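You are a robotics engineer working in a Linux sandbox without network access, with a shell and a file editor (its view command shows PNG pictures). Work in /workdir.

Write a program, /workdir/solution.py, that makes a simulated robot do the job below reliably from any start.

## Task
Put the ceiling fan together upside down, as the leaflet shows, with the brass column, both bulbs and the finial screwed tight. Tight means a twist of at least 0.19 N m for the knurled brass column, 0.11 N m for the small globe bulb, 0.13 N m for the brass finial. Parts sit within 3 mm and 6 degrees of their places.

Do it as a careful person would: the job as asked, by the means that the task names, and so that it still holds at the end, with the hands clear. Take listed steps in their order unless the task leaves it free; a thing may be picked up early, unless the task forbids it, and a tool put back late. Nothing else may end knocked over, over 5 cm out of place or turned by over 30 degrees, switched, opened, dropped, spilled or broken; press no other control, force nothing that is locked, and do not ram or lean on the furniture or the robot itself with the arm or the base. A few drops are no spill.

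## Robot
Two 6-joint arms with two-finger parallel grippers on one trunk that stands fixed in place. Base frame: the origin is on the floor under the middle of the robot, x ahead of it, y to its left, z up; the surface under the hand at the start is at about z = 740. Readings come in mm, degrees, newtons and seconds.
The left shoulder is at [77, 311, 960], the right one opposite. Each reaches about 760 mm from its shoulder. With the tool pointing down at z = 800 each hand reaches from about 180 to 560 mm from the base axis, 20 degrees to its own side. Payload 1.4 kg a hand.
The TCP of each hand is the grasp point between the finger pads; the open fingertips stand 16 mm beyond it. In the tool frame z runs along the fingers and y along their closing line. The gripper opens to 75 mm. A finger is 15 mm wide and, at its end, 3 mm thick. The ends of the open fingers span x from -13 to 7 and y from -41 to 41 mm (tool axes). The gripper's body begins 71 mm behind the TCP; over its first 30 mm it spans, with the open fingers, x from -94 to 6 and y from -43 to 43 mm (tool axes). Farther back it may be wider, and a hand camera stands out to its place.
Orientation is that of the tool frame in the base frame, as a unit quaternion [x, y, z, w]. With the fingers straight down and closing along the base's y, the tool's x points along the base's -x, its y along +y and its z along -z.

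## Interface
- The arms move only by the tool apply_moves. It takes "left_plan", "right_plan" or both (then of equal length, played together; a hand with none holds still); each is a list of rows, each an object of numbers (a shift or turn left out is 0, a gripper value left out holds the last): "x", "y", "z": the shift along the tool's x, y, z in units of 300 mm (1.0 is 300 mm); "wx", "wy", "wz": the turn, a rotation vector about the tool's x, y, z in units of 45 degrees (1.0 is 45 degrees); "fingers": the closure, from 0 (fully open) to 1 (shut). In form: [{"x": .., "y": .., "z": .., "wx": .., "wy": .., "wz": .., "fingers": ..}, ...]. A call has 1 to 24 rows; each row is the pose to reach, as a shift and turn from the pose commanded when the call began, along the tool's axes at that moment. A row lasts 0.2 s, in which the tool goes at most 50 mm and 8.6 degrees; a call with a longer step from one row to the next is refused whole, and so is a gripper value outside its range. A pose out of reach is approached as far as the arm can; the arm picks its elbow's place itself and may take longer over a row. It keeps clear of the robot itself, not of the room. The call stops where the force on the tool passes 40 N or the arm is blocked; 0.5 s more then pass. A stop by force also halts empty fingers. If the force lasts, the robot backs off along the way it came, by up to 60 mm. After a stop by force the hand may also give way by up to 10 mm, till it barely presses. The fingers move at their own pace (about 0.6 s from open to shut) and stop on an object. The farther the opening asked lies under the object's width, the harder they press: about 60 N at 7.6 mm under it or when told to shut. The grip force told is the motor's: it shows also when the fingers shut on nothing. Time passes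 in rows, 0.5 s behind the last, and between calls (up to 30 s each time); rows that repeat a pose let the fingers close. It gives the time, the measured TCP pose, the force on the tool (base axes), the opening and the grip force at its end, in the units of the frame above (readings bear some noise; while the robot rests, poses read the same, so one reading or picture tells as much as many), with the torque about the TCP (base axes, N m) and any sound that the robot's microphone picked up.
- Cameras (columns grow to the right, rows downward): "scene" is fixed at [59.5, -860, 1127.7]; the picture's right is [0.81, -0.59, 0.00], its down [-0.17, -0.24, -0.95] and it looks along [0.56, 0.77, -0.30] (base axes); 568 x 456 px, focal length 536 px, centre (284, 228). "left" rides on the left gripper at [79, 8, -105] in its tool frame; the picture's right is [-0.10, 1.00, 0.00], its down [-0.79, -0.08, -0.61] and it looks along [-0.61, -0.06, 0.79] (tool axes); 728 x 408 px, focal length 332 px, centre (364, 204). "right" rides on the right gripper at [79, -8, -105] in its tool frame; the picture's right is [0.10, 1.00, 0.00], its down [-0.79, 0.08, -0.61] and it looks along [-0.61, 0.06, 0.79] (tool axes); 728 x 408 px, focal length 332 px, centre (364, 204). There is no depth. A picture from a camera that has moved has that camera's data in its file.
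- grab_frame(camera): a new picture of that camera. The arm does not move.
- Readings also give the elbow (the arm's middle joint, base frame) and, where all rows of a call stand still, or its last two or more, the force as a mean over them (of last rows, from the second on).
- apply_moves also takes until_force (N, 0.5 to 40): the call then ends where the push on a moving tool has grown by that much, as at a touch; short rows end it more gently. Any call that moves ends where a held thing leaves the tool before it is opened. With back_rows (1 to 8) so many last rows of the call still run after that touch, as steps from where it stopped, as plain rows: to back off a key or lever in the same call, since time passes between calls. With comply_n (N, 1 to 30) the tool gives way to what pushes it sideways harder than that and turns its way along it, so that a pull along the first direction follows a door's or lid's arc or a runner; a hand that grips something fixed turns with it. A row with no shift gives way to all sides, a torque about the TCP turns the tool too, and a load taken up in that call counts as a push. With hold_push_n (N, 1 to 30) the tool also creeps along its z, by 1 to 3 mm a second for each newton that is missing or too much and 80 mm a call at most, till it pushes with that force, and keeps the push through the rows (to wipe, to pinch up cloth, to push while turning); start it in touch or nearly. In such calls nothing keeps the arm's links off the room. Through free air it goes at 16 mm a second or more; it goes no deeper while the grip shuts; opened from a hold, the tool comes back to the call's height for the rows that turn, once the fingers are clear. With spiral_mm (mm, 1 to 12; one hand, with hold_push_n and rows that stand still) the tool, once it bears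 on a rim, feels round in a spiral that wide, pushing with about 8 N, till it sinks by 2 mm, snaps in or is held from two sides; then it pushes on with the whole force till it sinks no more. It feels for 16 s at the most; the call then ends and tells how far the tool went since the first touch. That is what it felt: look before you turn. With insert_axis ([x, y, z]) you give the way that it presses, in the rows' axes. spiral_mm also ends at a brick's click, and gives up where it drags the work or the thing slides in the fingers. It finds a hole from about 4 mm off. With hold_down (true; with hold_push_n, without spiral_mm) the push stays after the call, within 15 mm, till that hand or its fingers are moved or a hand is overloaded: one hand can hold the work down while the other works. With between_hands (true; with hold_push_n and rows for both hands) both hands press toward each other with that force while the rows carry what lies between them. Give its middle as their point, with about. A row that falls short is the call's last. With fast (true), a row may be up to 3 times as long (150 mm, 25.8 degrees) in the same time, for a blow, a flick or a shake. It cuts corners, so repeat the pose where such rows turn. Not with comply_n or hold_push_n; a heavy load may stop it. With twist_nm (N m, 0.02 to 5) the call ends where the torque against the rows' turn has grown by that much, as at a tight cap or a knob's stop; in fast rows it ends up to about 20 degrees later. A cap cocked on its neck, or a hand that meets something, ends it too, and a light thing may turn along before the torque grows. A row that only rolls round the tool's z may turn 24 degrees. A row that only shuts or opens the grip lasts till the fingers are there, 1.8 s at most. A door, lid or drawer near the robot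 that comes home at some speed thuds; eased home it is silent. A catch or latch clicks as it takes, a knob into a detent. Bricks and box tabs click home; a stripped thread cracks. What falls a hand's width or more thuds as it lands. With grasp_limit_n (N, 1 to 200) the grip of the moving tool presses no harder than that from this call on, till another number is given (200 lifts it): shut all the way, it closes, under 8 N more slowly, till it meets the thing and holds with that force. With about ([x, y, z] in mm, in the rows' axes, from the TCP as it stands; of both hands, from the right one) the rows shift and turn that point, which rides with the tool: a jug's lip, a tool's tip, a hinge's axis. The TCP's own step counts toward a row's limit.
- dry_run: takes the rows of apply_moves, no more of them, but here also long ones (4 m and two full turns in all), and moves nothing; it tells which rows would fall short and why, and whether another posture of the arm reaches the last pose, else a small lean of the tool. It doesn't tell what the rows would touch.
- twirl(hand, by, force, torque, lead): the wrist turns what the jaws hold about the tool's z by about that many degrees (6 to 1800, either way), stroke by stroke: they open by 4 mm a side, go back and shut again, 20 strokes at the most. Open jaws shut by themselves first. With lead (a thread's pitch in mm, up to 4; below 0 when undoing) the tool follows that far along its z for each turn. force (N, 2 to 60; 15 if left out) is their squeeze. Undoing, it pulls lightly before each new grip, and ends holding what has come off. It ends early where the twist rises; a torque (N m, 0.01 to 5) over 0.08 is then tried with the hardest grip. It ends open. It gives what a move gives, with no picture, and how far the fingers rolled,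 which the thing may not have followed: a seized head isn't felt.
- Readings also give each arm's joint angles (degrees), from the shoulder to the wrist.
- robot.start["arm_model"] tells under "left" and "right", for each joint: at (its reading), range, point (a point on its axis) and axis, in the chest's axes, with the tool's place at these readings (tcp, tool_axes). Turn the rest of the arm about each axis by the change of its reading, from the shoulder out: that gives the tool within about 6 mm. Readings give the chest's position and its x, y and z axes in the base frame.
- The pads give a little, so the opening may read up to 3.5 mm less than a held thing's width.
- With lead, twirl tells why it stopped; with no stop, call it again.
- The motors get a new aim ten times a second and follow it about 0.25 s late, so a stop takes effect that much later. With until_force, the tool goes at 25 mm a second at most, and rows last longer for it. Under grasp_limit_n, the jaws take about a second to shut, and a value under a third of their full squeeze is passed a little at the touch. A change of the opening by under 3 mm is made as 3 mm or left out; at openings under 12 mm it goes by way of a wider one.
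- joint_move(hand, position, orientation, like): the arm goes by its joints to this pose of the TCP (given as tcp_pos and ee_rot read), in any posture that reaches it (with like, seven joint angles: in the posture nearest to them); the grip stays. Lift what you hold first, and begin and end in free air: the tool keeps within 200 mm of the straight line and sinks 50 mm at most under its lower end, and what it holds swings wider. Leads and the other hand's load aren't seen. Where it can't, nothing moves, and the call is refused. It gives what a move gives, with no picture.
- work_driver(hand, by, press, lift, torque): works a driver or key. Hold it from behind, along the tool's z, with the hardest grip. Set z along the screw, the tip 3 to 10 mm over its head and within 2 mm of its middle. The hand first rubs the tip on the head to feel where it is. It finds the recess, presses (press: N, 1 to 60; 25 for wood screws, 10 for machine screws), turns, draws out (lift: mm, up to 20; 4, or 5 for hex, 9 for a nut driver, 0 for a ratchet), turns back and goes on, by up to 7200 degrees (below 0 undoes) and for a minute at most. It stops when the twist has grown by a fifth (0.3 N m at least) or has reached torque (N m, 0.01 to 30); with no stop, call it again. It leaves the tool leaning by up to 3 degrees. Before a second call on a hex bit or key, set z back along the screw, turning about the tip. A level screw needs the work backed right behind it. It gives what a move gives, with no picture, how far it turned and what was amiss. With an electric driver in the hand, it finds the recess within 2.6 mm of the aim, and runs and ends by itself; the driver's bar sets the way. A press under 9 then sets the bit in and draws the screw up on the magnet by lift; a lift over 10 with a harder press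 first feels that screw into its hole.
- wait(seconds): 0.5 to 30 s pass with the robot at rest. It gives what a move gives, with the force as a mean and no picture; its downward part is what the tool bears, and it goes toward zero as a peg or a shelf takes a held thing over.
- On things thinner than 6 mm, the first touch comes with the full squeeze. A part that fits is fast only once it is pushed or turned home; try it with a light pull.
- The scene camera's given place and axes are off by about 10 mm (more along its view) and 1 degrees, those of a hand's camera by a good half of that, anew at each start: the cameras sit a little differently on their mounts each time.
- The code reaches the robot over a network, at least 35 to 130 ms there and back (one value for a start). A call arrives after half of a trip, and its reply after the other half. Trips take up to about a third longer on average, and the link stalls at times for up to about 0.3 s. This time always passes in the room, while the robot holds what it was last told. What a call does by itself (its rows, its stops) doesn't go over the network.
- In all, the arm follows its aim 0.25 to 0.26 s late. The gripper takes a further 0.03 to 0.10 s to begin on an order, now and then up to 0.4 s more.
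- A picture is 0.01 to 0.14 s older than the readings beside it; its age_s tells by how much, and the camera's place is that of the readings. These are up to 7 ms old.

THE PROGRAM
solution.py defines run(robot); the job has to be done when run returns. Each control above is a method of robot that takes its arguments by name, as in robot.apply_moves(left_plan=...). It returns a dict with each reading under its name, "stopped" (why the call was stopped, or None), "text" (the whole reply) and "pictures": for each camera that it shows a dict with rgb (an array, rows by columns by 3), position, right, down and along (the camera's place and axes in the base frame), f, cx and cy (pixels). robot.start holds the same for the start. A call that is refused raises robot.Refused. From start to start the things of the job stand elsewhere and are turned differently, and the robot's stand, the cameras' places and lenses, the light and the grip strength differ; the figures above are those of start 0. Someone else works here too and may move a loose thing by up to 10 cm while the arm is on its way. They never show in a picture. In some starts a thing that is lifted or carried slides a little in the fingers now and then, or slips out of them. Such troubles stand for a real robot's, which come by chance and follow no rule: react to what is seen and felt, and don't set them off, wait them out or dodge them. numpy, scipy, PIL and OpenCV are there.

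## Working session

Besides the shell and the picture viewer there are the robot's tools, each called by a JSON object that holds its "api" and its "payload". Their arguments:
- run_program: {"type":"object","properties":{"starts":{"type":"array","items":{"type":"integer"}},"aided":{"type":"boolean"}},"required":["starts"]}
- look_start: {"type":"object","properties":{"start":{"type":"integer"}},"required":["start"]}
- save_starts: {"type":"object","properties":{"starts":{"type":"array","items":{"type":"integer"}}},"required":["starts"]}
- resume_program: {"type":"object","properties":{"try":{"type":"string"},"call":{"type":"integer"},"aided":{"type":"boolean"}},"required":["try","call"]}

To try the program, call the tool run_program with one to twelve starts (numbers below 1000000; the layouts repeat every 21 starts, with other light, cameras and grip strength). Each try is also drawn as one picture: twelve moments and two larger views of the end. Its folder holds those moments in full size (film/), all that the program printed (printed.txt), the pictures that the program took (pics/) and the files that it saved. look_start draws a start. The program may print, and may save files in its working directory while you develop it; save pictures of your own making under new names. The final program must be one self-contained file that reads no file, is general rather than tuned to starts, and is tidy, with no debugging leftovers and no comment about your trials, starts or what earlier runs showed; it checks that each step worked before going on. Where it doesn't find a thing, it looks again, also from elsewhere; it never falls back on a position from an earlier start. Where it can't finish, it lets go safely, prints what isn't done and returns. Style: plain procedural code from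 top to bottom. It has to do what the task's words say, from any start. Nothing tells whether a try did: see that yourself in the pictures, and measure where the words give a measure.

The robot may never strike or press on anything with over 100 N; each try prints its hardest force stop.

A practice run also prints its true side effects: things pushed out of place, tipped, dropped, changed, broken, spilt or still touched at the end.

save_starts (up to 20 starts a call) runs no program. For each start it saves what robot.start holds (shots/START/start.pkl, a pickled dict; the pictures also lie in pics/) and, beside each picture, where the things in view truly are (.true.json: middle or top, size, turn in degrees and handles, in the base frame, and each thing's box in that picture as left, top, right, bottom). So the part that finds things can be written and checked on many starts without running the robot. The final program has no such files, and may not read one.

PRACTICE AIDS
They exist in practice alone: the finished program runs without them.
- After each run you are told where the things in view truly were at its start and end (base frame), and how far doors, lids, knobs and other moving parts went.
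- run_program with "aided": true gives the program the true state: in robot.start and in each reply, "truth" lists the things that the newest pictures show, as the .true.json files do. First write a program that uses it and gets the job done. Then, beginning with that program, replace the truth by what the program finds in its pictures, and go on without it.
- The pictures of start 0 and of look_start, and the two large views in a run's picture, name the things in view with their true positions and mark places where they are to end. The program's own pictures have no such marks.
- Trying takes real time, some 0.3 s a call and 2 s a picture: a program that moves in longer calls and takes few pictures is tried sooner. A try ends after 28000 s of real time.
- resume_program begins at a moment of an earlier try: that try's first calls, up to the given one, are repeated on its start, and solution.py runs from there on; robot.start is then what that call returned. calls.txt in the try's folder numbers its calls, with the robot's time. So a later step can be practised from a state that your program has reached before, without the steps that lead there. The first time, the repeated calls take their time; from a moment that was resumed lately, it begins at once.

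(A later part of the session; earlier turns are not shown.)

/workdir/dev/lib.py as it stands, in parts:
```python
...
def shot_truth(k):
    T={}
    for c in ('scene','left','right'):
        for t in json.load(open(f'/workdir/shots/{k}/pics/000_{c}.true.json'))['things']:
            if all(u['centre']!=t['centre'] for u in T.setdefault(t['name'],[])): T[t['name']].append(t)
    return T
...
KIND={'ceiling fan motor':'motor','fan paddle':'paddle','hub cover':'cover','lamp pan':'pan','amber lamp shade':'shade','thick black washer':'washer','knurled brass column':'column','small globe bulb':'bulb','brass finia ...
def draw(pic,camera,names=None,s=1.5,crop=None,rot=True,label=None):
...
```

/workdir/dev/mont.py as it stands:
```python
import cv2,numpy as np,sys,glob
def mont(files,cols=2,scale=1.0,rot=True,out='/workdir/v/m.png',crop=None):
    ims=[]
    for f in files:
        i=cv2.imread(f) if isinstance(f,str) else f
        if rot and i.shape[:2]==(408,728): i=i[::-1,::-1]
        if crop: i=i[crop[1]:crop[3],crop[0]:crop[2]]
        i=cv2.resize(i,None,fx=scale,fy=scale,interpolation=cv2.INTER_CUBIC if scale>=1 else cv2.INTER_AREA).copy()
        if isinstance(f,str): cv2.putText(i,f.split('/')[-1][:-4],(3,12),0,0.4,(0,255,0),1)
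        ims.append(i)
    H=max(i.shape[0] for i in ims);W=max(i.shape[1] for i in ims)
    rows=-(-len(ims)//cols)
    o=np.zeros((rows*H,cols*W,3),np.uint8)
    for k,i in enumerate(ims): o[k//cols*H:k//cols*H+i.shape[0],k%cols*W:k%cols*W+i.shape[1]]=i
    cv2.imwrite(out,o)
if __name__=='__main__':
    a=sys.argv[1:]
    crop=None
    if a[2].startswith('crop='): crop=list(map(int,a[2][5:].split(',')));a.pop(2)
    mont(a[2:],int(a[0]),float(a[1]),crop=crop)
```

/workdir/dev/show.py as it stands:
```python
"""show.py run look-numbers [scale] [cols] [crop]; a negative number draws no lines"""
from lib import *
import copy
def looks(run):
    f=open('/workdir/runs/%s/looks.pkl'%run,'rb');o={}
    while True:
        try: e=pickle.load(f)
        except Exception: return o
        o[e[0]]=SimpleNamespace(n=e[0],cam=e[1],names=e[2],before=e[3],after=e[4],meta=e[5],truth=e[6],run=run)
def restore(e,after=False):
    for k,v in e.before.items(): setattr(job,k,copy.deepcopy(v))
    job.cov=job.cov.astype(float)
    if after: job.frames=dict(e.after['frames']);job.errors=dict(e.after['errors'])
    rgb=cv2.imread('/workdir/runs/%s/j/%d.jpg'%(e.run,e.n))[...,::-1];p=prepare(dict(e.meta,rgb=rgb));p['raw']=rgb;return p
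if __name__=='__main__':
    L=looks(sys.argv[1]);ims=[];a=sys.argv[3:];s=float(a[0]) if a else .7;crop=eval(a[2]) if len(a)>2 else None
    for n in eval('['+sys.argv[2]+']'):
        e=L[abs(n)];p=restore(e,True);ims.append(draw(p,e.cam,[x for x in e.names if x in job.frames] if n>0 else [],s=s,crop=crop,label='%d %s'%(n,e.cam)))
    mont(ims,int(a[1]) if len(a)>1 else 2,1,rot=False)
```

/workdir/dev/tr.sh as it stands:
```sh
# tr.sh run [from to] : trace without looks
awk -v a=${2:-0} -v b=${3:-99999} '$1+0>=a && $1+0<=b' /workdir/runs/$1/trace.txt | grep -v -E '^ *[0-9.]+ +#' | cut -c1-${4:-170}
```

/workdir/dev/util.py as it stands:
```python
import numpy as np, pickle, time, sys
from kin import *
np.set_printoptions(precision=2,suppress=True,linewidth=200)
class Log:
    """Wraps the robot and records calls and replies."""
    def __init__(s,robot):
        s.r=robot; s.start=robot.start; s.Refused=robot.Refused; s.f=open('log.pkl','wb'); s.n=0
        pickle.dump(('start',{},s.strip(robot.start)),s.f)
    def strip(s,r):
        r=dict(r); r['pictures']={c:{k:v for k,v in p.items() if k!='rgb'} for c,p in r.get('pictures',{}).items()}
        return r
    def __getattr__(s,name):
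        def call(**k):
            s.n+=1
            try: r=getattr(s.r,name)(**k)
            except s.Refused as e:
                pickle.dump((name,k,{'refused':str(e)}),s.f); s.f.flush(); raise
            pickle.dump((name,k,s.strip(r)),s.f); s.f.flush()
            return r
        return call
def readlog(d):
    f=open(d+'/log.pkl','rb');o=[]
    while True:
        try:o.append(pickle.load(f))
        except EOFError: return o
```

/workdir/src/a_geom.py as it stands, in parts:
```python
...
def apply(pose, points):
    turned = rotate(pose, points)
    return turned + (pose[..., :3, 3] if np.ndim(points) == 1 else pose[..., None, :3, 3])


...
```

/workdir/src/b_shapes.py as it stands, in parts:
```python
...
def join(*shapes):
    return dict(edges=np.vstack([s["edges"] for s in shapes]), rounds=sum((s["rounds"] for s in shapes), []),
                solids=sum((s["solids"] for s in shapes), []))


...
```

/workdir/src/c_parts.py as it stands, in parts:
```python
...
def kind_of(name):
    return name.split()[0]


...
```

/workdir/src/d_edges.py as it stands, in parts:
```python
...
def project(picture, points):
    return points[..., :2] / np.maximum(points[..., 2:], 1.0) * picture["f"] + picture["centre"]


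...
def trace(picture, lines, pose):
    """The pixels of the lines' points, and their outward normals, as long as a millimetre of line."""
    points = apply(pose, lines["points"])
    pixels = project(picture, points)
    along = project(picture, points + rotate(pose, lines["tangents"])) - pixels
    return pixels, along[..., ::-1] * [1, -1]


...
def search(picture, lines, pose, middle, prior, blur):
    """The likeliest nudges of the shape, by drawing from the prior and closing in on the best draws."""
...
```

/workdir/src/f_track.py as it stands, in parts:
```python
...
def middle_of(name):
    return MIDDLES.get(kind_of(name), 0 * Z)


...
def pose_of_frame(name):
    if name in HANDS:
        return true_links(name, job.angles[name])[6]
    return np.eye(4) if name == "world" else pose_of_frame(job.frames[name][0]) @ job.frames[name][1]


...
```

```bash
cd /workdir; cat > dev/tw.py <<'E'
import sys,re
for r in sys.argv[1:]:
    out=[];M=None
    for l in open('/workdir/runs/%s/trace.txt'%r):
        if '= swing' in l: M=re.search(r'M\[\S+ \S+ (\S+)\]',l).group(1);yaw=float(re.search(r'yaw (\S+)',l).group(1))
        if '= close_on' in l and (' g1' in l or out) : y0=None;out.append('\n %s %s: '%(l.split()[0],re.search(r' g\d+',l).group(0)))
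        if ' twist ' in l:
            if y0 is None: y0=yaw
            m=re.search(r'motor\[.*?\] y(\S+)',l)
            out.append('%.0f:%s '%(y0-yaw,M.replace('0.','.')))
        if 'SOUND' in l: out.append(l.strip())
    print(r,re.sub(r'\n [\d.]+ +g\d+: (?=\n|$)','',''.join(out)))
E
python dev/tw.py 016_start{43,55,49,51,50,54,59}
```

```text
016_start43 
 210.0  g16: 0:.09 1:.12 2:.12 3:.1 4:.11 6:.13 
016_start55 
 227.1  g17: 0:.13 1:.11 2:.1 3:.1 4:.17 5:.15 
 240.3  g54: 0:.14 1:.21 2:.17 4:.14 5:.16 6:.21 8:.19 9:.26 11:.27 12:.32 14:.29 16:.31 18:.39 
 288.8  g37: 320.0  SOUND heard: thud
016_start49 
 212.6  g17: 0:.14 1:.1 2:.12 3:.17 4:.17 5:.13 
 225.8  g56: 0:.16 1:.12 2:.14 4:.17 5:.14 7:.25 9:.16 11:.18 13:.17 14:.23 16:.21 18:.21 19:.31 
 334.5  g39: 361.8  SOUND heard: thud
016_start51 
 198.0  g16: 0:.05 1:.04 1:.09 2:.11 4:.11 5:.1 6:.1 7:.08 
 214.1  g48: 0:.04 1:.12 2:.12 4:.13 5:.2 6:.13 7:.21 9:.2 10:.24 11:.25 12:.25 14:.25 
 393.7  g17: 0:.05 1:.04 2:-.02 2:.05 4:.01 5:.03 7:.05 8:.05 9:.02 11:.03 12:-.01 14:.02 
 417.8  g48: 0:.04 1:.06 3:.03 4:0 6:.05 7:.04 8:.06 10:.03 12:0 13:.02 14:.04 15:.05 17:.05 18:.09 20:.06 21:.1 
016_start50 
 304.1  g15: 0:.11 1:.09 2:.09 2:.09 4:.09 
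 315.2  g52: 0:.15 1:.11 2:.18 3:.2 5:.24 6:.19 7:.23 8:.27 10:.22 11:.24 
 463.4  g16: 0:-.01 1:.02 2:.02 4:.03 5:0 6:0 7:.04 9:.02 10:.01 
 484.4  g53: 0:0 1:.06 2:.05 4:.06 5:.02 6:.06 8:.02 10:0 11:.04 13:.04 14:.01 16:0 17:.04 19:.02 21:.04 22:.03 24:.04 
 539.5  g16: 0:.08 1:.1 2:.11 3:.15 4:.13 5:.11 
 553.2  g53: 0:.13 1:.17 2:.15 4:.2 5:.19 6:.18 7:.22 
016_start54 
 259.1  g17: 0:.05 1:.03 2:.04 4:.08 5:.04 6:.03 8:-.01 9:.05 10:.06 12:.05 
 280.1  g60: 0:.04 1:.02 2:.02 3:.08 5:.04 6:.09 8:.07 9:.06 11:.04 12:.08 14:.03 15:.05 17:.04 18:.05 20:.1 22:.05 23:.07 
 342.6  g17: 0:.09 1:.09 2:.1 3:.11 4:.09 6:.13 7:.11 
 358.0  g60: 0:.14 1:.16 2:.2 4:.19 5:.22 6:.26 
 543.4  g17: 0:.1 1:.12 2:.13 3:.11 4:.15 6:.11 6:.16 
016_start59 65:.12 66:.12 66:.14 68:.13 69:.13 
 373.7  g50: 0:.14 1:.18 2:.18 3:.25 4:.22 6:.26 7:.24 8:.27 10:.24 11:.26 12:.37 
 569.5  g20: 0:.05 1:.03 2:.03 3:.06 4:.05 5:.01 7:.04 8:.05 
 587.3  g50: 0:.05 1:.08 2:.06 
```

```bash
cd /workdir; bash dev/tr.sh 016_start50 118 300 200 | grep -v -E 'settle|swing|twist' | cut -c1-200
```

```text
 118.6  = let_go [0.1 0.1 0.4 0.1 0.2 0.5] F[0.6 -0.4 -0.3] M[0.03 -0.01 0.01] o43.7 g0 motor[519 -14 835] y-88 t0 pan[519 -14 897] y-88 t0
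 118.6 CHECKPOINT put_bulb 1 call 83 cpu 17 real 468
 118.6 > put_in bulb 1
 118.6  = best_fitting_grasp 0.00 None 
 118.6  = plan_move bulb 1 right -> [333 -231 756 13 73 -17]
 118.6  > take right bulb 1 [-7 0 38 9 54 7]
 136.8   = close_on F[0.4 -0.1 0.3] M[0.01 -0.01 -0.01] o30.0 g21 [32.7 -7.5 -15.1 -9.4 -55 -7.4] motor[519 -14 835] y-88 t0 bulb[482 -225 761] y151 t74 bulb[658 -145 761] y-77 t74
 139.0  > lay_down right bulb 1 [333 -231 756 13 73 -17]
 156.1  = best_fitting_grasp 0.56 right [367 -243 770 -24 -172 -4]
 156.1  > take right bulb 1 [-4 0 38 0 110 0]
 167.7   = close_on F[-0.8 -0.1 -0.1] M[0.02 0 0.03] o30.5 g26 [33.2 0 17.1 -0.1 -109.8 0.1] motor[519 -14 835] y-88 t0 bulb[482 -225 761] y151 t74 bulb[371 -239 761] y-166 t74
 181.2  > enter right bulb 1
 183.7   = look_twice [5 1.9 31.8 0.9 -1.9 0] F[-0.2 0.5 0.8] M[-0.01 0 0.02] o30.5 g26
 186.8   = look_twice [1.8 -0.7 17.4 0 -0.7 0] F[-0.2 0.1 -0.3] M[-0.03 -0.05 0.04] o30.5 g26
 189.6   = line_up [0.8 0.6 17.3 0.1 -0.7 0] F[1 -0.3 -0.1] M[-0.02 -0.01 0.01] o30.5 g26
 191.8   = sink [0.7 0 10.6 -0.1 -0.1 0] F[-0.2 -0.4 1.1] M[-0.04 -0.02 -0.02] o30.5 g26
 196.6   = rub [2.5 1 10.7 0.3 -0.7 0] F[0.1 -0.6 2.2] M[-0.03 -0.02 -0.02] o30.5 g26
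 196.6   = look_twice [-1.1 -2 11.1 -3.9 3.1 0] F[0.1 -0.6 2.2] M[-0.03 -0.02 -0.02] o30.5 g26
 201.7   = look_twice [6.6 3.8 30.1 3.5 -5 0] F[-0.4 0.4 0.6] M[-0.05 0 0] o30.5 g26
 204.7   = look_twice [1.3 -0.4 18.3 0.7 -1 0] F[-0.2 0.3 -0.1] M[0.03 0 -0.01] o30.5 g26
 207.5   = line_up [0.4 0.2 18.6 0.8 -1 0] F[-0.8 0.3 -0.5] M[-0.01 -0.02 0] o30.5 g26
 209.7   = sink [0.1 0.1 10.4 0.4 -0.3 0] F[-1.1 -0.8 0.6] M[-0.01 0.04 0.03] o30.5 g26
 214.5   = rub [2.3 1.5 10.3 1 -1 0] F[-0.1 0.9 1] M[-0.01 0.02 0.02] o30.5 g26
 214.5   = look_twice [9.2 8.8 12.3 10.3 -9.7 0.1] F[-0.1 0.9 1] M[-0.01 0.02 0.02] o30.5 g26
 220.2   = look_twice [5.7 1.1 25 0.6 -2.7 0] F[1.3 0.2 -0.4] M[0.01 -0.02 0] o30.5 g26
 223.2   = look_twice [1.3 -1.3 16.2 0.4 -0.9 0] F[-0.3 0.2 -0.4] M[-0.01 -0.01 0] o30.5 g26
 226.0   = line_up [0.2 0.3 16.7 0.6 -0.8 0] F[0.4 0 -0.8] M[0.02 0.01 0.03] o30.5 g26
 228.2   = sink [-0.4 -0.1 4.7 0 0.2 0] F[-1 0.1 0.7] M[-0.03 -0.02 -0.01] o30.5 g26
 228.2   = look_twice [-0.2 -0.4 4.4 -0.2 0.1 0] F[-1 0.1 0.7] M[-0.03 -0.02 -0.01] o30.5 g26
 230.7  = sink [0 -0.8 5.4 -0.2 0.1 0] F[0.5 -0.2 -0.9] M[-0.01 0 -0.02] o30.5 g26
 232.5  = start_thread [-0.5 0 4.5 -0.3 0 0] F[0.1 -0.6 -1.1] M[0.06 -0.04 0] o30.5 g26
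 236.0  = let_go [-0.5 0 3.5 0.1 0 0] F[0.3 -0.2 -0.3] M[0.02 0.02 -0.01] o43.4 g0 motor[519 -14 835] y-88 t0 bulb[482 -225 761] y151 t74 bulb[517 33 928] y-128 t0
 236.0 CHECKPOINT scr_bulb 1 call 162 cpu 28 real 945
 236.0 > screw_tight bulb 1
 236.0  = best_turning_grasp left pitch 58 [-31 19 109 -6 1 0]
 262.5  = roll [-0.3 0.2 3.6 0.3 0 0] F[0.9 1.6 0.6] M[-0.02 -0.06 0.02] o35.5 g0
 275.3  = roll [-0.3 0.2 0.8 0.2 0 0] F[0.2 0.2 0.5] M[-0.02 -0.05 0.02] o35.5 g0
 288.1  = roll [-0.3 0.2 0 0.2 0 0] F[0.3 -0.1 -0.4] M[-0.03 -0.05 0.02] o35.5 g0
```

```bash
cd /workdir/dev; awk '$1+0>=181 && $1+0<=229' ../runs/016_start50/trace.txt | grep '#' | cut -c1-200; cat > zoom.py <<'E'
"""zoom.py run looks name [half-size px] [scale] [cols]: crops round a part's tip; negative look = no lines"""
from show import *
L=looks(sys.argv[1]);name=sys.argv[3];a=sys.argv[4:];ims=[]
for n in eval('['+sys.argv[2]+']'):
    e=L[abs(n)];p=restore(e,True)
    if name not in job.frames: p=restore(e,False)
    c=apply(inv(pose_of_frame(e.cam+' camera'))@pose_of_frame(name),SEATS[kind_of(name)].tip+5*Z if kind_of(name) in SEATS else middle_of(name))
    h=max(20,int(float(a[0]) if a else 35)*p['f']/c[2]);u,v=np.array([727,407])-project(p,c);W=int(a[1]) if len(a)>1 else 280;s=W/2/h
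    im=draw(p,e.cam,[x for x in dict.fromkeys(e.names) if x in job.frames] if n>0 else [],s=s)
    im=cv2.getRectSubPix(im,(W,W),(float(u*s),float(v*s)));cv2.putText(im,'%d %s'%(n,e.cam),(3,14),0,.5,(0,255,255),1);ims.append(im)
mont(ims,int(a[2]) if len(a)>2 else 4,1,rot=False)
E
```

```text
 181.2  #54 L motor 46/0.56[-2.3 0.6 0.4]; board 148/0.62; cover 40/0.90; pan 272/0.70; B1 23/0.40
 183.7   #55 R B1 45/0.54; motor 15/0.32; pan 62/0.60
 183.7   #56 L motor 49/0.56; board 147/0.63; cover 37/0.88; pan 271/0.70; B1 22/0.29
 186.8   #57 R B1 45/0.51; motor 11/0.23; pan 89/0.47[1.4 0.4 0.5]
 186.8   #58 L motor 49/0.57; board 149/0.61; cover 35/0.86; pan 270/0.69; B1 20/0.32
 196.6   #59 R B1 35/0.64[-0.5 4.4 0.6]; motor 10/0.37; pan 118/0.53[-0.5 -0.7 -0.8]
 196.6   #60 L motor 46/0.52; board 147/0.62; cover 34/0.86; pan 263/0.67; B1 20/0.33
 201.7   #61 R B1 45/0.54; motor 10/0.37; pan 54/0.61
 201.7   #62 L motor 44/0.44; board 141/0.62; cover 33/0.79; pan 271/0.68; B1 24/0.34
 204.7   #63 R B1 45/0.54; motor 10/0.50[0.3 -0.5 -0.8]; pan 92/0.56[-0.2 0.2 0.7]
 204.7   #64 L motor 43/0.49; board 143/0.61; cover 32/0.83; pan 271/0.67; B1 21/0.31
 214.5   #65 R cover 21/0.40
 214.5   #66 L motor 41/0.52; board 145/0.62; cover 31/0.82; pan 263/0.66; B1 27/0.71[2.9 5.8 -0.4]
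 220.2   #67 R B1 40/0.55; motor 15/0.33; pan 135/0.60
 220.2   #68 L motor 41/0.55; board 147/0.60; cover 31/0.84; pan 272/0.68; B1 22/0.58
 223.2   #69 R B1 40/0.55; motor 14/0.31; pan 131/0.70[1.3 -0.5 -0.1]
 223.2   #70 L motor 39/0.53; board 147/0.60; cover 31/0.83; pan 272/0.68; B1 21/0.60
 228.2   #71 R B1 32/0.56; motor 14/0.30; pan 153/0.56
 228.2   #72 L motor 39/0.50; board 146/0.61; cover 31/0.86; pan 258/0.67; B1 12/0.68
```

```bash
cd /workdir/dev; python zoom.py 016_start50 "-57,57,-58,58,-69,69,-70,70" "bulb 1" 48 330 4
```

```text
(no output)
```

View /workdir/v/m.png

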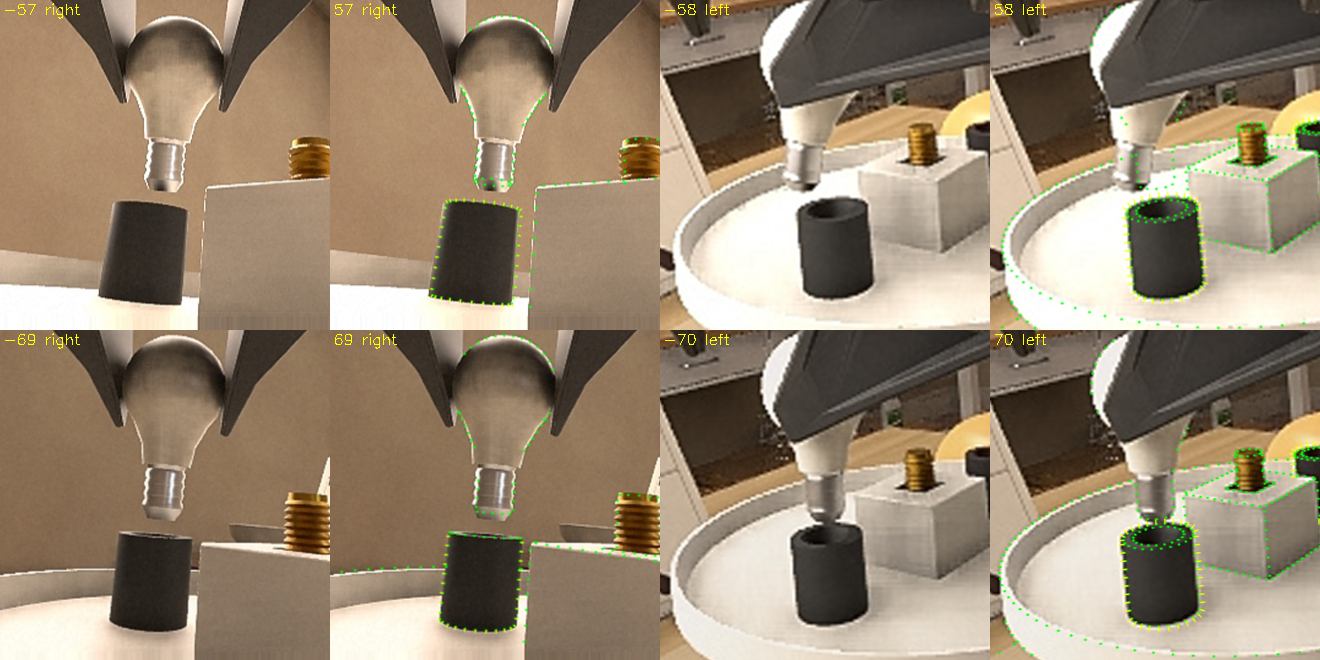

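```bash
cd /workdir/dev; for a in "51 271 292" "55 300 323" "49 345 365"; do set -- $a; echo == $1; awk -v a=$2 -v b=$3 '$1+0>=a && $1+0<=b' ../runs/016_start$1/trace.txt | grep -v settle | cut -c1-160; done
```

```text
== 51
 271.8  #63 L board 56/0.47[0.9 0.5 0.6]; column 73/0.72[0.9 1.4 0.8]; finial 10/0.36
 271.8  > enter right finial
 274.2   #64 R finial 46/0.67; column 32/0.59
 274.2   #65 L board 54/0.49; column 73/0.74; finial 8/0.16
 274.2   = look_twice [2.2 0.3 26.1 0.5 -1.9 0] F[0.9 0.2 0.3] M[-0.02 0.01 -0.03] o22.8 g38
 277.3   #66 R finial 46/0.56; column 58/0.41[0.9 -0.3 -0.7]
 277.3   #67 L board 53/0.49; column 73/0.74; finial 9/0.07
 277.3   = look_twice [0 -1 16.7 0 -0.5 0] F[0.3 0.3 -0.6] M[-0.01 0.02 0] o22.8 g39
 280.2   = line_up [-0.3 -0.1 16.9 0.2 -0.5 0] F[0.3 -0.3 -0.6] M[0.03 -0.01 0.02] o22.8 g39
 282.4   = sink [0.3 0.1 10.4 -0.1 0.2 0] F[-1.2 -0.9 -0.9] M[0 -0.01 0] o22.8 g39
 287.1   = rub [0.5 -0.3 10 -0.2 0.2 0] F[-2.1 -1 0.8] M[0 0.03 -0.03] o22.8 g39
 287.1   #68 R finial 42/0.49; column 64/0.47
 287.1   #69 L board 52/0.48; column 70/0.74
 287.1   = look_twice [0.6 0.1 10.3 -0.2 0.1 0] F[-2.1 -1 0.8] M[0 0.03 -0.03] o22.8 g39
 291.1   #70 R finial 46/0.68; column 30/0.58[-0.9 0.3 0.5]
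 291.1   #71 L board 52/0.45; column 72/0.72; finial 9/0.11
 291.1   = look_twice [1 -0.3 27.9 0.5 -1.8 0] F[0.2 -0.4 -1] M[0.01 0.01 0] o22.8 g38
== 55
 302.2  #63 L board 75/0.44; column 70/0.61[-0.8 0.9 0.7]; finial 13/0.19
 302.2  > enter right finial
 304.4   #64 R finial 49/0.60; column 30/0.56[-0.9 0.2 0.8]
 304.4   #65 L board 77/0.43; column 70/0.59; finial 13/0.26
 304.4   = look_twice [0.2 -1.3 26.5 0.6 -1.7 0] F[-1.2 -1.5 -1.6] M[-0.02 0.01 -0.04] o23.0 g37
 307.3   #66 R finial 49/0.65; column 58/0.59
 307.3   #67 L board 75/0.44; column 70/0.60; finial 13/0.22
 307.3   = look_twice [-1.6 -0.9 16.3 0.1 -0.3 0] F[-0.8 0 -1.1] M[0.02 -0.01 -0.03] o23.0 g37
 312.6   = line_up [-0.3 0.1 18.9 0.5 -0.9 0] F[-1.1 0.2 -0.7] M[0.02 0 0.03] o23.0 g37
 314.8   = sink [0.8 0.6 8.8 0 0 0] F[-1.2 -0.2 0] M[0.04 -0.01 0] o23.0 g38
 314.8   #68 R finial 44/0.52; column 61/0.53
 314.8   #69 L board 67/0.43; column 66/0.65; finial 13/0.20
 314.8   = look_twice [0.6 0.4 8.8 0 0.1 0] F[-1.2 -0.2 0] M[0.04 -0.01 0] o23.0 g38
 317.1  = sink [0.6 0.4 11.2 0.1 -0.1 0] F[0.5 0.4 -0.4] M[-0.01 0.01 -0.01] o23.0 g38
 317.1  #70 R finial 47/0.58; column 61/0.47
 319.0  = start_thread [0.4 -0.2 10.4 0.1 0 0] F[0 -0.2 0] M[0.01 0.03 0.03] o23.0 g37
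 320.0  SOUND heard: thud
 320.0  #71 R column 61/0.50; finial 54/0.01
 322.6  #72 R column 11/0.51; finial 34/0.11
 322.6  = forget finial
 322.6  FAILED in let_go : the finial has not stayed in its seat
 322.6 > clear_hands 
== 49
 346.1  #81 L board 53/0.47[0.7 0.3 0.3]; column 71/0.67[0.3 1.3 0.9]; finial 9/0.24
 346.1  > enter right finial
 348.3   #82 R finial 46/0.55; column 26/0.56
 348.3   #83 L board 49/0.45; column 70/0.66
 348.3   = look_twice [0.8 -1.9 26 0.5 -1.8 0] F[-0.2 -0.5 -0.7] M[0.01 0.01 -0.01] o22.8 g39
 351.3   #84 R finial 46/0.48; column 32/0.64
 351.3   #85 L board 48/0.48; column 70/0.66
 351.3   = look_twice [0.1 -0.1 18.7 0.3 -0.7 0] F[0.5 -0.3 -1.3] M[-0.03 -0.04 0] o22.8 g38
 354.2   = line_up [-0.3 -0.4 17.7 0.2 -0.5 0] F[0.5 -0.4 -0.1] M[0.03 -0.01 0.02] o22.8 g39
 356.4   = sink [1 -0.7 9.9 -0.1 0.2 0] F[-1 0.1 0] M[0.01 0.03 0.03] o22.8 g39
 356.4   #86 R finial 42/0.48; column 57/0.53[-0.5 0.6 0.8]
 356.4   #87 L board 46/0.48; column 67/0.69
 356.4   = look_twice [0.4 -0.7 9 -0.1 0.3 0] F[-1 0.1 0] M[0.01 0.03 0.03] o22.8 g39
 358.9  = sink [0.2 -1.1 9.9 -0.1 0.2 0] F[-0.9 0 -2.1] M[0.02 0 -0.03] o22.8 g38
 358.9  #88 R finial 42/0.54; column 56/0.51
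 360.8  = start_thread [0.1 -0.4 9.1 -0.1 0.3 0] F[0.3 0.4 -1.6] M[0.03 0 -0.01] o22.8 g39
 361.8  SOUND heard: thud
 361.8  #89 R column 57/0.48; finial 52/0.04
 364.4  #90 R finial 34/0.18
 364.4  = forget finial
 364.4  FAILED in let_go : the finial has not stayed in its seat
 364.4 > clear_hands 
```

```bash
cd /workdir/dev; python zoom.py 016_start55 "-66,66,-67,67,-68,68,-69,69" "finial" 36 330 4
```

```text
(no output)
```

View /workdir/v/m.png

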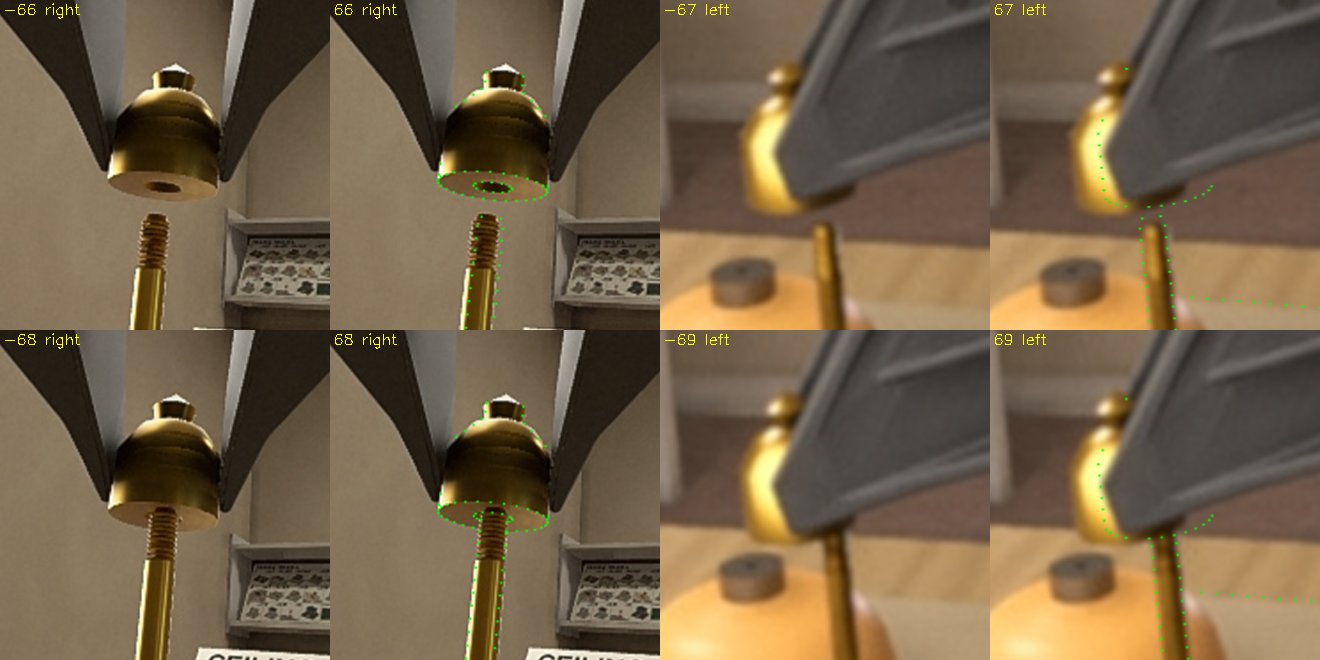

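```bash
cd /workdir/dev; for a in "47 62 125" "43 250 280"; do set -- $a; echo == $1; awk -v a=$2 -v b=$3 '$1+0>=a && $1+0<=b' ../runs/016_start$1/trace.txt | grep -v settle | cut -c1-170; done; python - <<'E'
from lib import *
T=shot_truth(1)
for n,v in T.items():
    if n in KIND: print(n,v[0]['size'],{k:x for k,x in v[0].items() if k not in('name','size','centre','box','yaw','tilt')})
E
```

```text
== 47
  70.8   = line_up [1 -0.8 22.6 -0.7 -1 0] F[-1.9 0.3 -1.3] M[-0.02 -0.02 -0.01] o23.2 g54
  73.0   = sink [0.5 0.5 9.6 0.2 -0.1 0] F[-1 0.5 1.1] M[0.01 -0.01 0] o23.2 g54
  74.8   = sink [0.5 0.3 9.6 0.3 -0.1 0] F[-1.5 0.4 0.3] M[-0.03 -0.02 -0.02] o23.2 g54
  74.8   #19 L column 69/0.66; motor 49/0.66; board 84/0.61
  74.8   #20 R motor 127/0.54; board 117/0.56; column 33/0.70
  74.8   = look_twice [0.2 0.4 9.5 0.3 0.1 0] F[-1.5 0.4 0.3] M[-0.03 -0.02 -0.02] o23.2 g54
  77.2  = sink [-0.5 -0.3 10.6 0.3 0.1 0] F[1.3 0.4 -0.9] M[-0.02 0.02 -0.04] o23.2 g54
  77.2  #21 L column 69/0.67; motor 48/0.62; board 83/0.62
  79.0  = start_thread [-0.2 0.5 9.9 0.3 0.2 0] F[-0.2 0.2 -1.2] M[-0.03 0 0.01] o23.2 g54
  80.0  #22 L motor 48/0.66; board 84/0.61; column 98/0.66
  82.6  #23 L board 37/0.53; column 110/0.65[-0.4 1.1 0.3]
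  82.6  = let_go [-0.1 0.6 10.2 0.4 0.7 0] F[0.4 0.2 0.5] M[0.01 0.04 -0.01] o36.1 g0 motor[563 -47 835] y-90 t0 column[563 -47 969] y-81 t0
  82.6 CHECKPOINT scr_column call 53 cpu 15 real 338
  82.6 > screw_tight column
  82.6  = best_turning_grasp left pitch 48 [-35 43 60 30 0 -1]
  89.0  #24 L board 35/0.54; shade 68/0.68[2 -1.2 0.5]; column 100/0.71[0.8 0.4 0.4]; P1 94/0.57[-0.1 1 -0.1]; P2 46/0.67; B1 12/0.60
  91.2  #25 L motor 38/0.66[1.3 0 0.1]; board 86/0.62; column 103/0.59
  93.1  #26 L motor 56/0.71; board 97/0.63; column 99/0.61
 106.7  = roll [-0.3 0.7 10.2 0.7 1.1 0] F[1.4 -1.9 0.7] M[0.01 0 0.05] o28.5 g0
 106.7  #27 L motor 61/0.73; board 104/0.63; column 81/0.01
 119.6  = roll [-0.4 0.7 8.3 0.7 1.1 0] F[0.8 -1.6 0.1] M[0.04 0.02 0] o28.5 g0
 119.6  #28 L motor 63/0.76; board 108/0.65; column 97/0.09
== 43
 252.1  #47 R shade 64/0.66
 256.5  #48 L column 61/0.66; shade 78/0.75[1.4 -0.2 -0.2]
 256.5  > enter right shade
 260.7   #49 R shade 64/0.65
 260.7   #50 L shade 65/0.68
 260.7   = look_twice [2.4 -0.4 49.7 0.4 -1.8 0] F[0.1 -0.8 -2.2] M[0.02 -0.03 0.01] o36.4 g55
 263.6   #51 R shade 64/0.63
 263.6   #52 L shade 60/0.64
 263.6   = look_twice [-2.2 -0.1 40.8 0.1 -0.2 0] F[-0.1 -0.7 -1.4] M[-0.02 0 -0.03] o36.4 g55
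 266.3   = line_up [-1 -0.3 42.5 0.2 -0.6 0] F[0.2 0.4 -1.2] M[0.05 0.02 0] o36.4 g55
 268.4   = sink [0.3 0.1 29.3 -0.4 0.6 0] F[1 0.2 -1.3] M[-0.02 -0.03 -0.02] o36.4 g55
 268.4   #53 R shade 64/0.65
 268.4   #54 L shade 56/0.70
 268.4   = look_twice [0.3 0.1 29.5 -0.4 0.6 0] F[1 0.2 -1.3] M[-0.02 -0.03 -0.02] o36.4 g55
 273.1  #55 R shade 64/0.60; column 19/0.43
 273.1  #56 L shade 39/0.72[0.7 0.9 0.3]
 273.1  = look_twice [-0.3 -0.2 -5.3 -0.3 0.2 0] F[-0.8 -0.6 -1] M[0.01 -0.03 -0.01] o36.4 g55
 273.1  = lower [-0.3 -0.2 -5.3 -0.3 0.2 0] F[-0.8 -0.6 -1] M[0.01 -0.03 -0.01] o36.4 g55
 274.4  #57 R column 14/0.42; shade 75/0.13
 277.0  #58 R board 9/0.78; column 16/0.55; shade 87/0.18
 277.0  = forget shade
 277.0  FAILED in let_go : the shade has not stayed in its seat
 277.0 > clear_hands 
ceiling fan motor [172.0, 172.0, 172.0] {'foot_top_z': [749.0, 921.0]}
fan paddle [267.0, 89.0, 36.0] {'foot_top_z': [739.0, 788.0]}
hub cover [136.0, 136.0, 34.0] {'foot_top_z': [749.0, 783.0]}
lamp pan [168.0, 168.0, 26.0] {'foot_top_z': [749.0, 775.0]}
amber lamp shade [156.0, 152.0, 104.0] {'foot_top_z': [749.0, 853.0]}
thick black washer [34.0, 34.0, 9.0] {'foot_top_z': [749.0, 758.0]}
knurled brass column [24.0, 24.0, 101.0] {'foot_top_z': [749.0, 850.0]}
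small globe bulb [32.0, 32.0, 54.0] {'foot_top_z': [736.0, 786.0]}
brass finial [24.0, 24.0, 29.0] {'foot_top_z': [745.0, 777.0]}
tan felt board [1040.0, 490.0, 33.0] {'foot_top_z': [740.0, 773.0]}
```

```bash
cd /workdir; ls; wc -l src/*.py dev/*.py
```

```text
dev
old
pics
runs
shots
solution.py
src
start0
v
    95 src/a_geom.py
   158 src/b_shapes.py
   124 src/c_parts.py
   147 src/d_edges.py
    45 src/e_kin.py
   216 src/f_track.py
   139 src/g_room.py
   134 src/h_move.py
   100 src/i_find.py
   257 src/j_plan.py
   119 src/k_look.py
   262 src/l_hand.py
    69 src/m_screw.py
   154 src/z_run.py
    23 dev/aims.py
    63 dev/arm0.py
    54 dev/ba.py
    12 dev/d1.py
    18 dev/d2.py
    13 dev/d3.py
   112 dev/exp1.py
    63 dev/exp2.py
    55 dev/fake.py
    30 dev/fing.py
    45 dev/fing2.py
    42 dev/fing3.py
     5 dev/head.py
    89 dev/hooks.py
    47 dev/kin.py
    78 dev/lib.py
    34 dev/models0.py
    20 dev/mont.py
    19 dev/show.py
    14 dev/sub.py
    16 dev/t1.py
    26 dev/t2.py
    30 dev/t3.py
    40 dev/t4.py
    29 dev/t5.py
    15 dev/t6.py
    20 dev/t7.py
    25 dev/t8.py
    12 dev/t9.py
    12 dev/tw.py
     8 dev/u1.py
    28 dev/u2.py
     8 dev/u3.py
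    18 dev/u4.py
     6 dev/u5.py
     8 dev/u6.py
    25 dev/util.py
    10 dev/variants.py
    10 dev/w1.py
    30 dev/w2.py
    12 dev/w3.py
    10 dev/x1.py
    35 dev/x2.py
     9 dev/x3.py
    20 dev/x4.py
    20 dev/x5.py
    18 dev/x6.py
    56 dev/y1.py
    25 dev/y2.py
    15 dev/y3.py
     8 dev/z1.py
    11 dev/zoom.py
  3470 total
```

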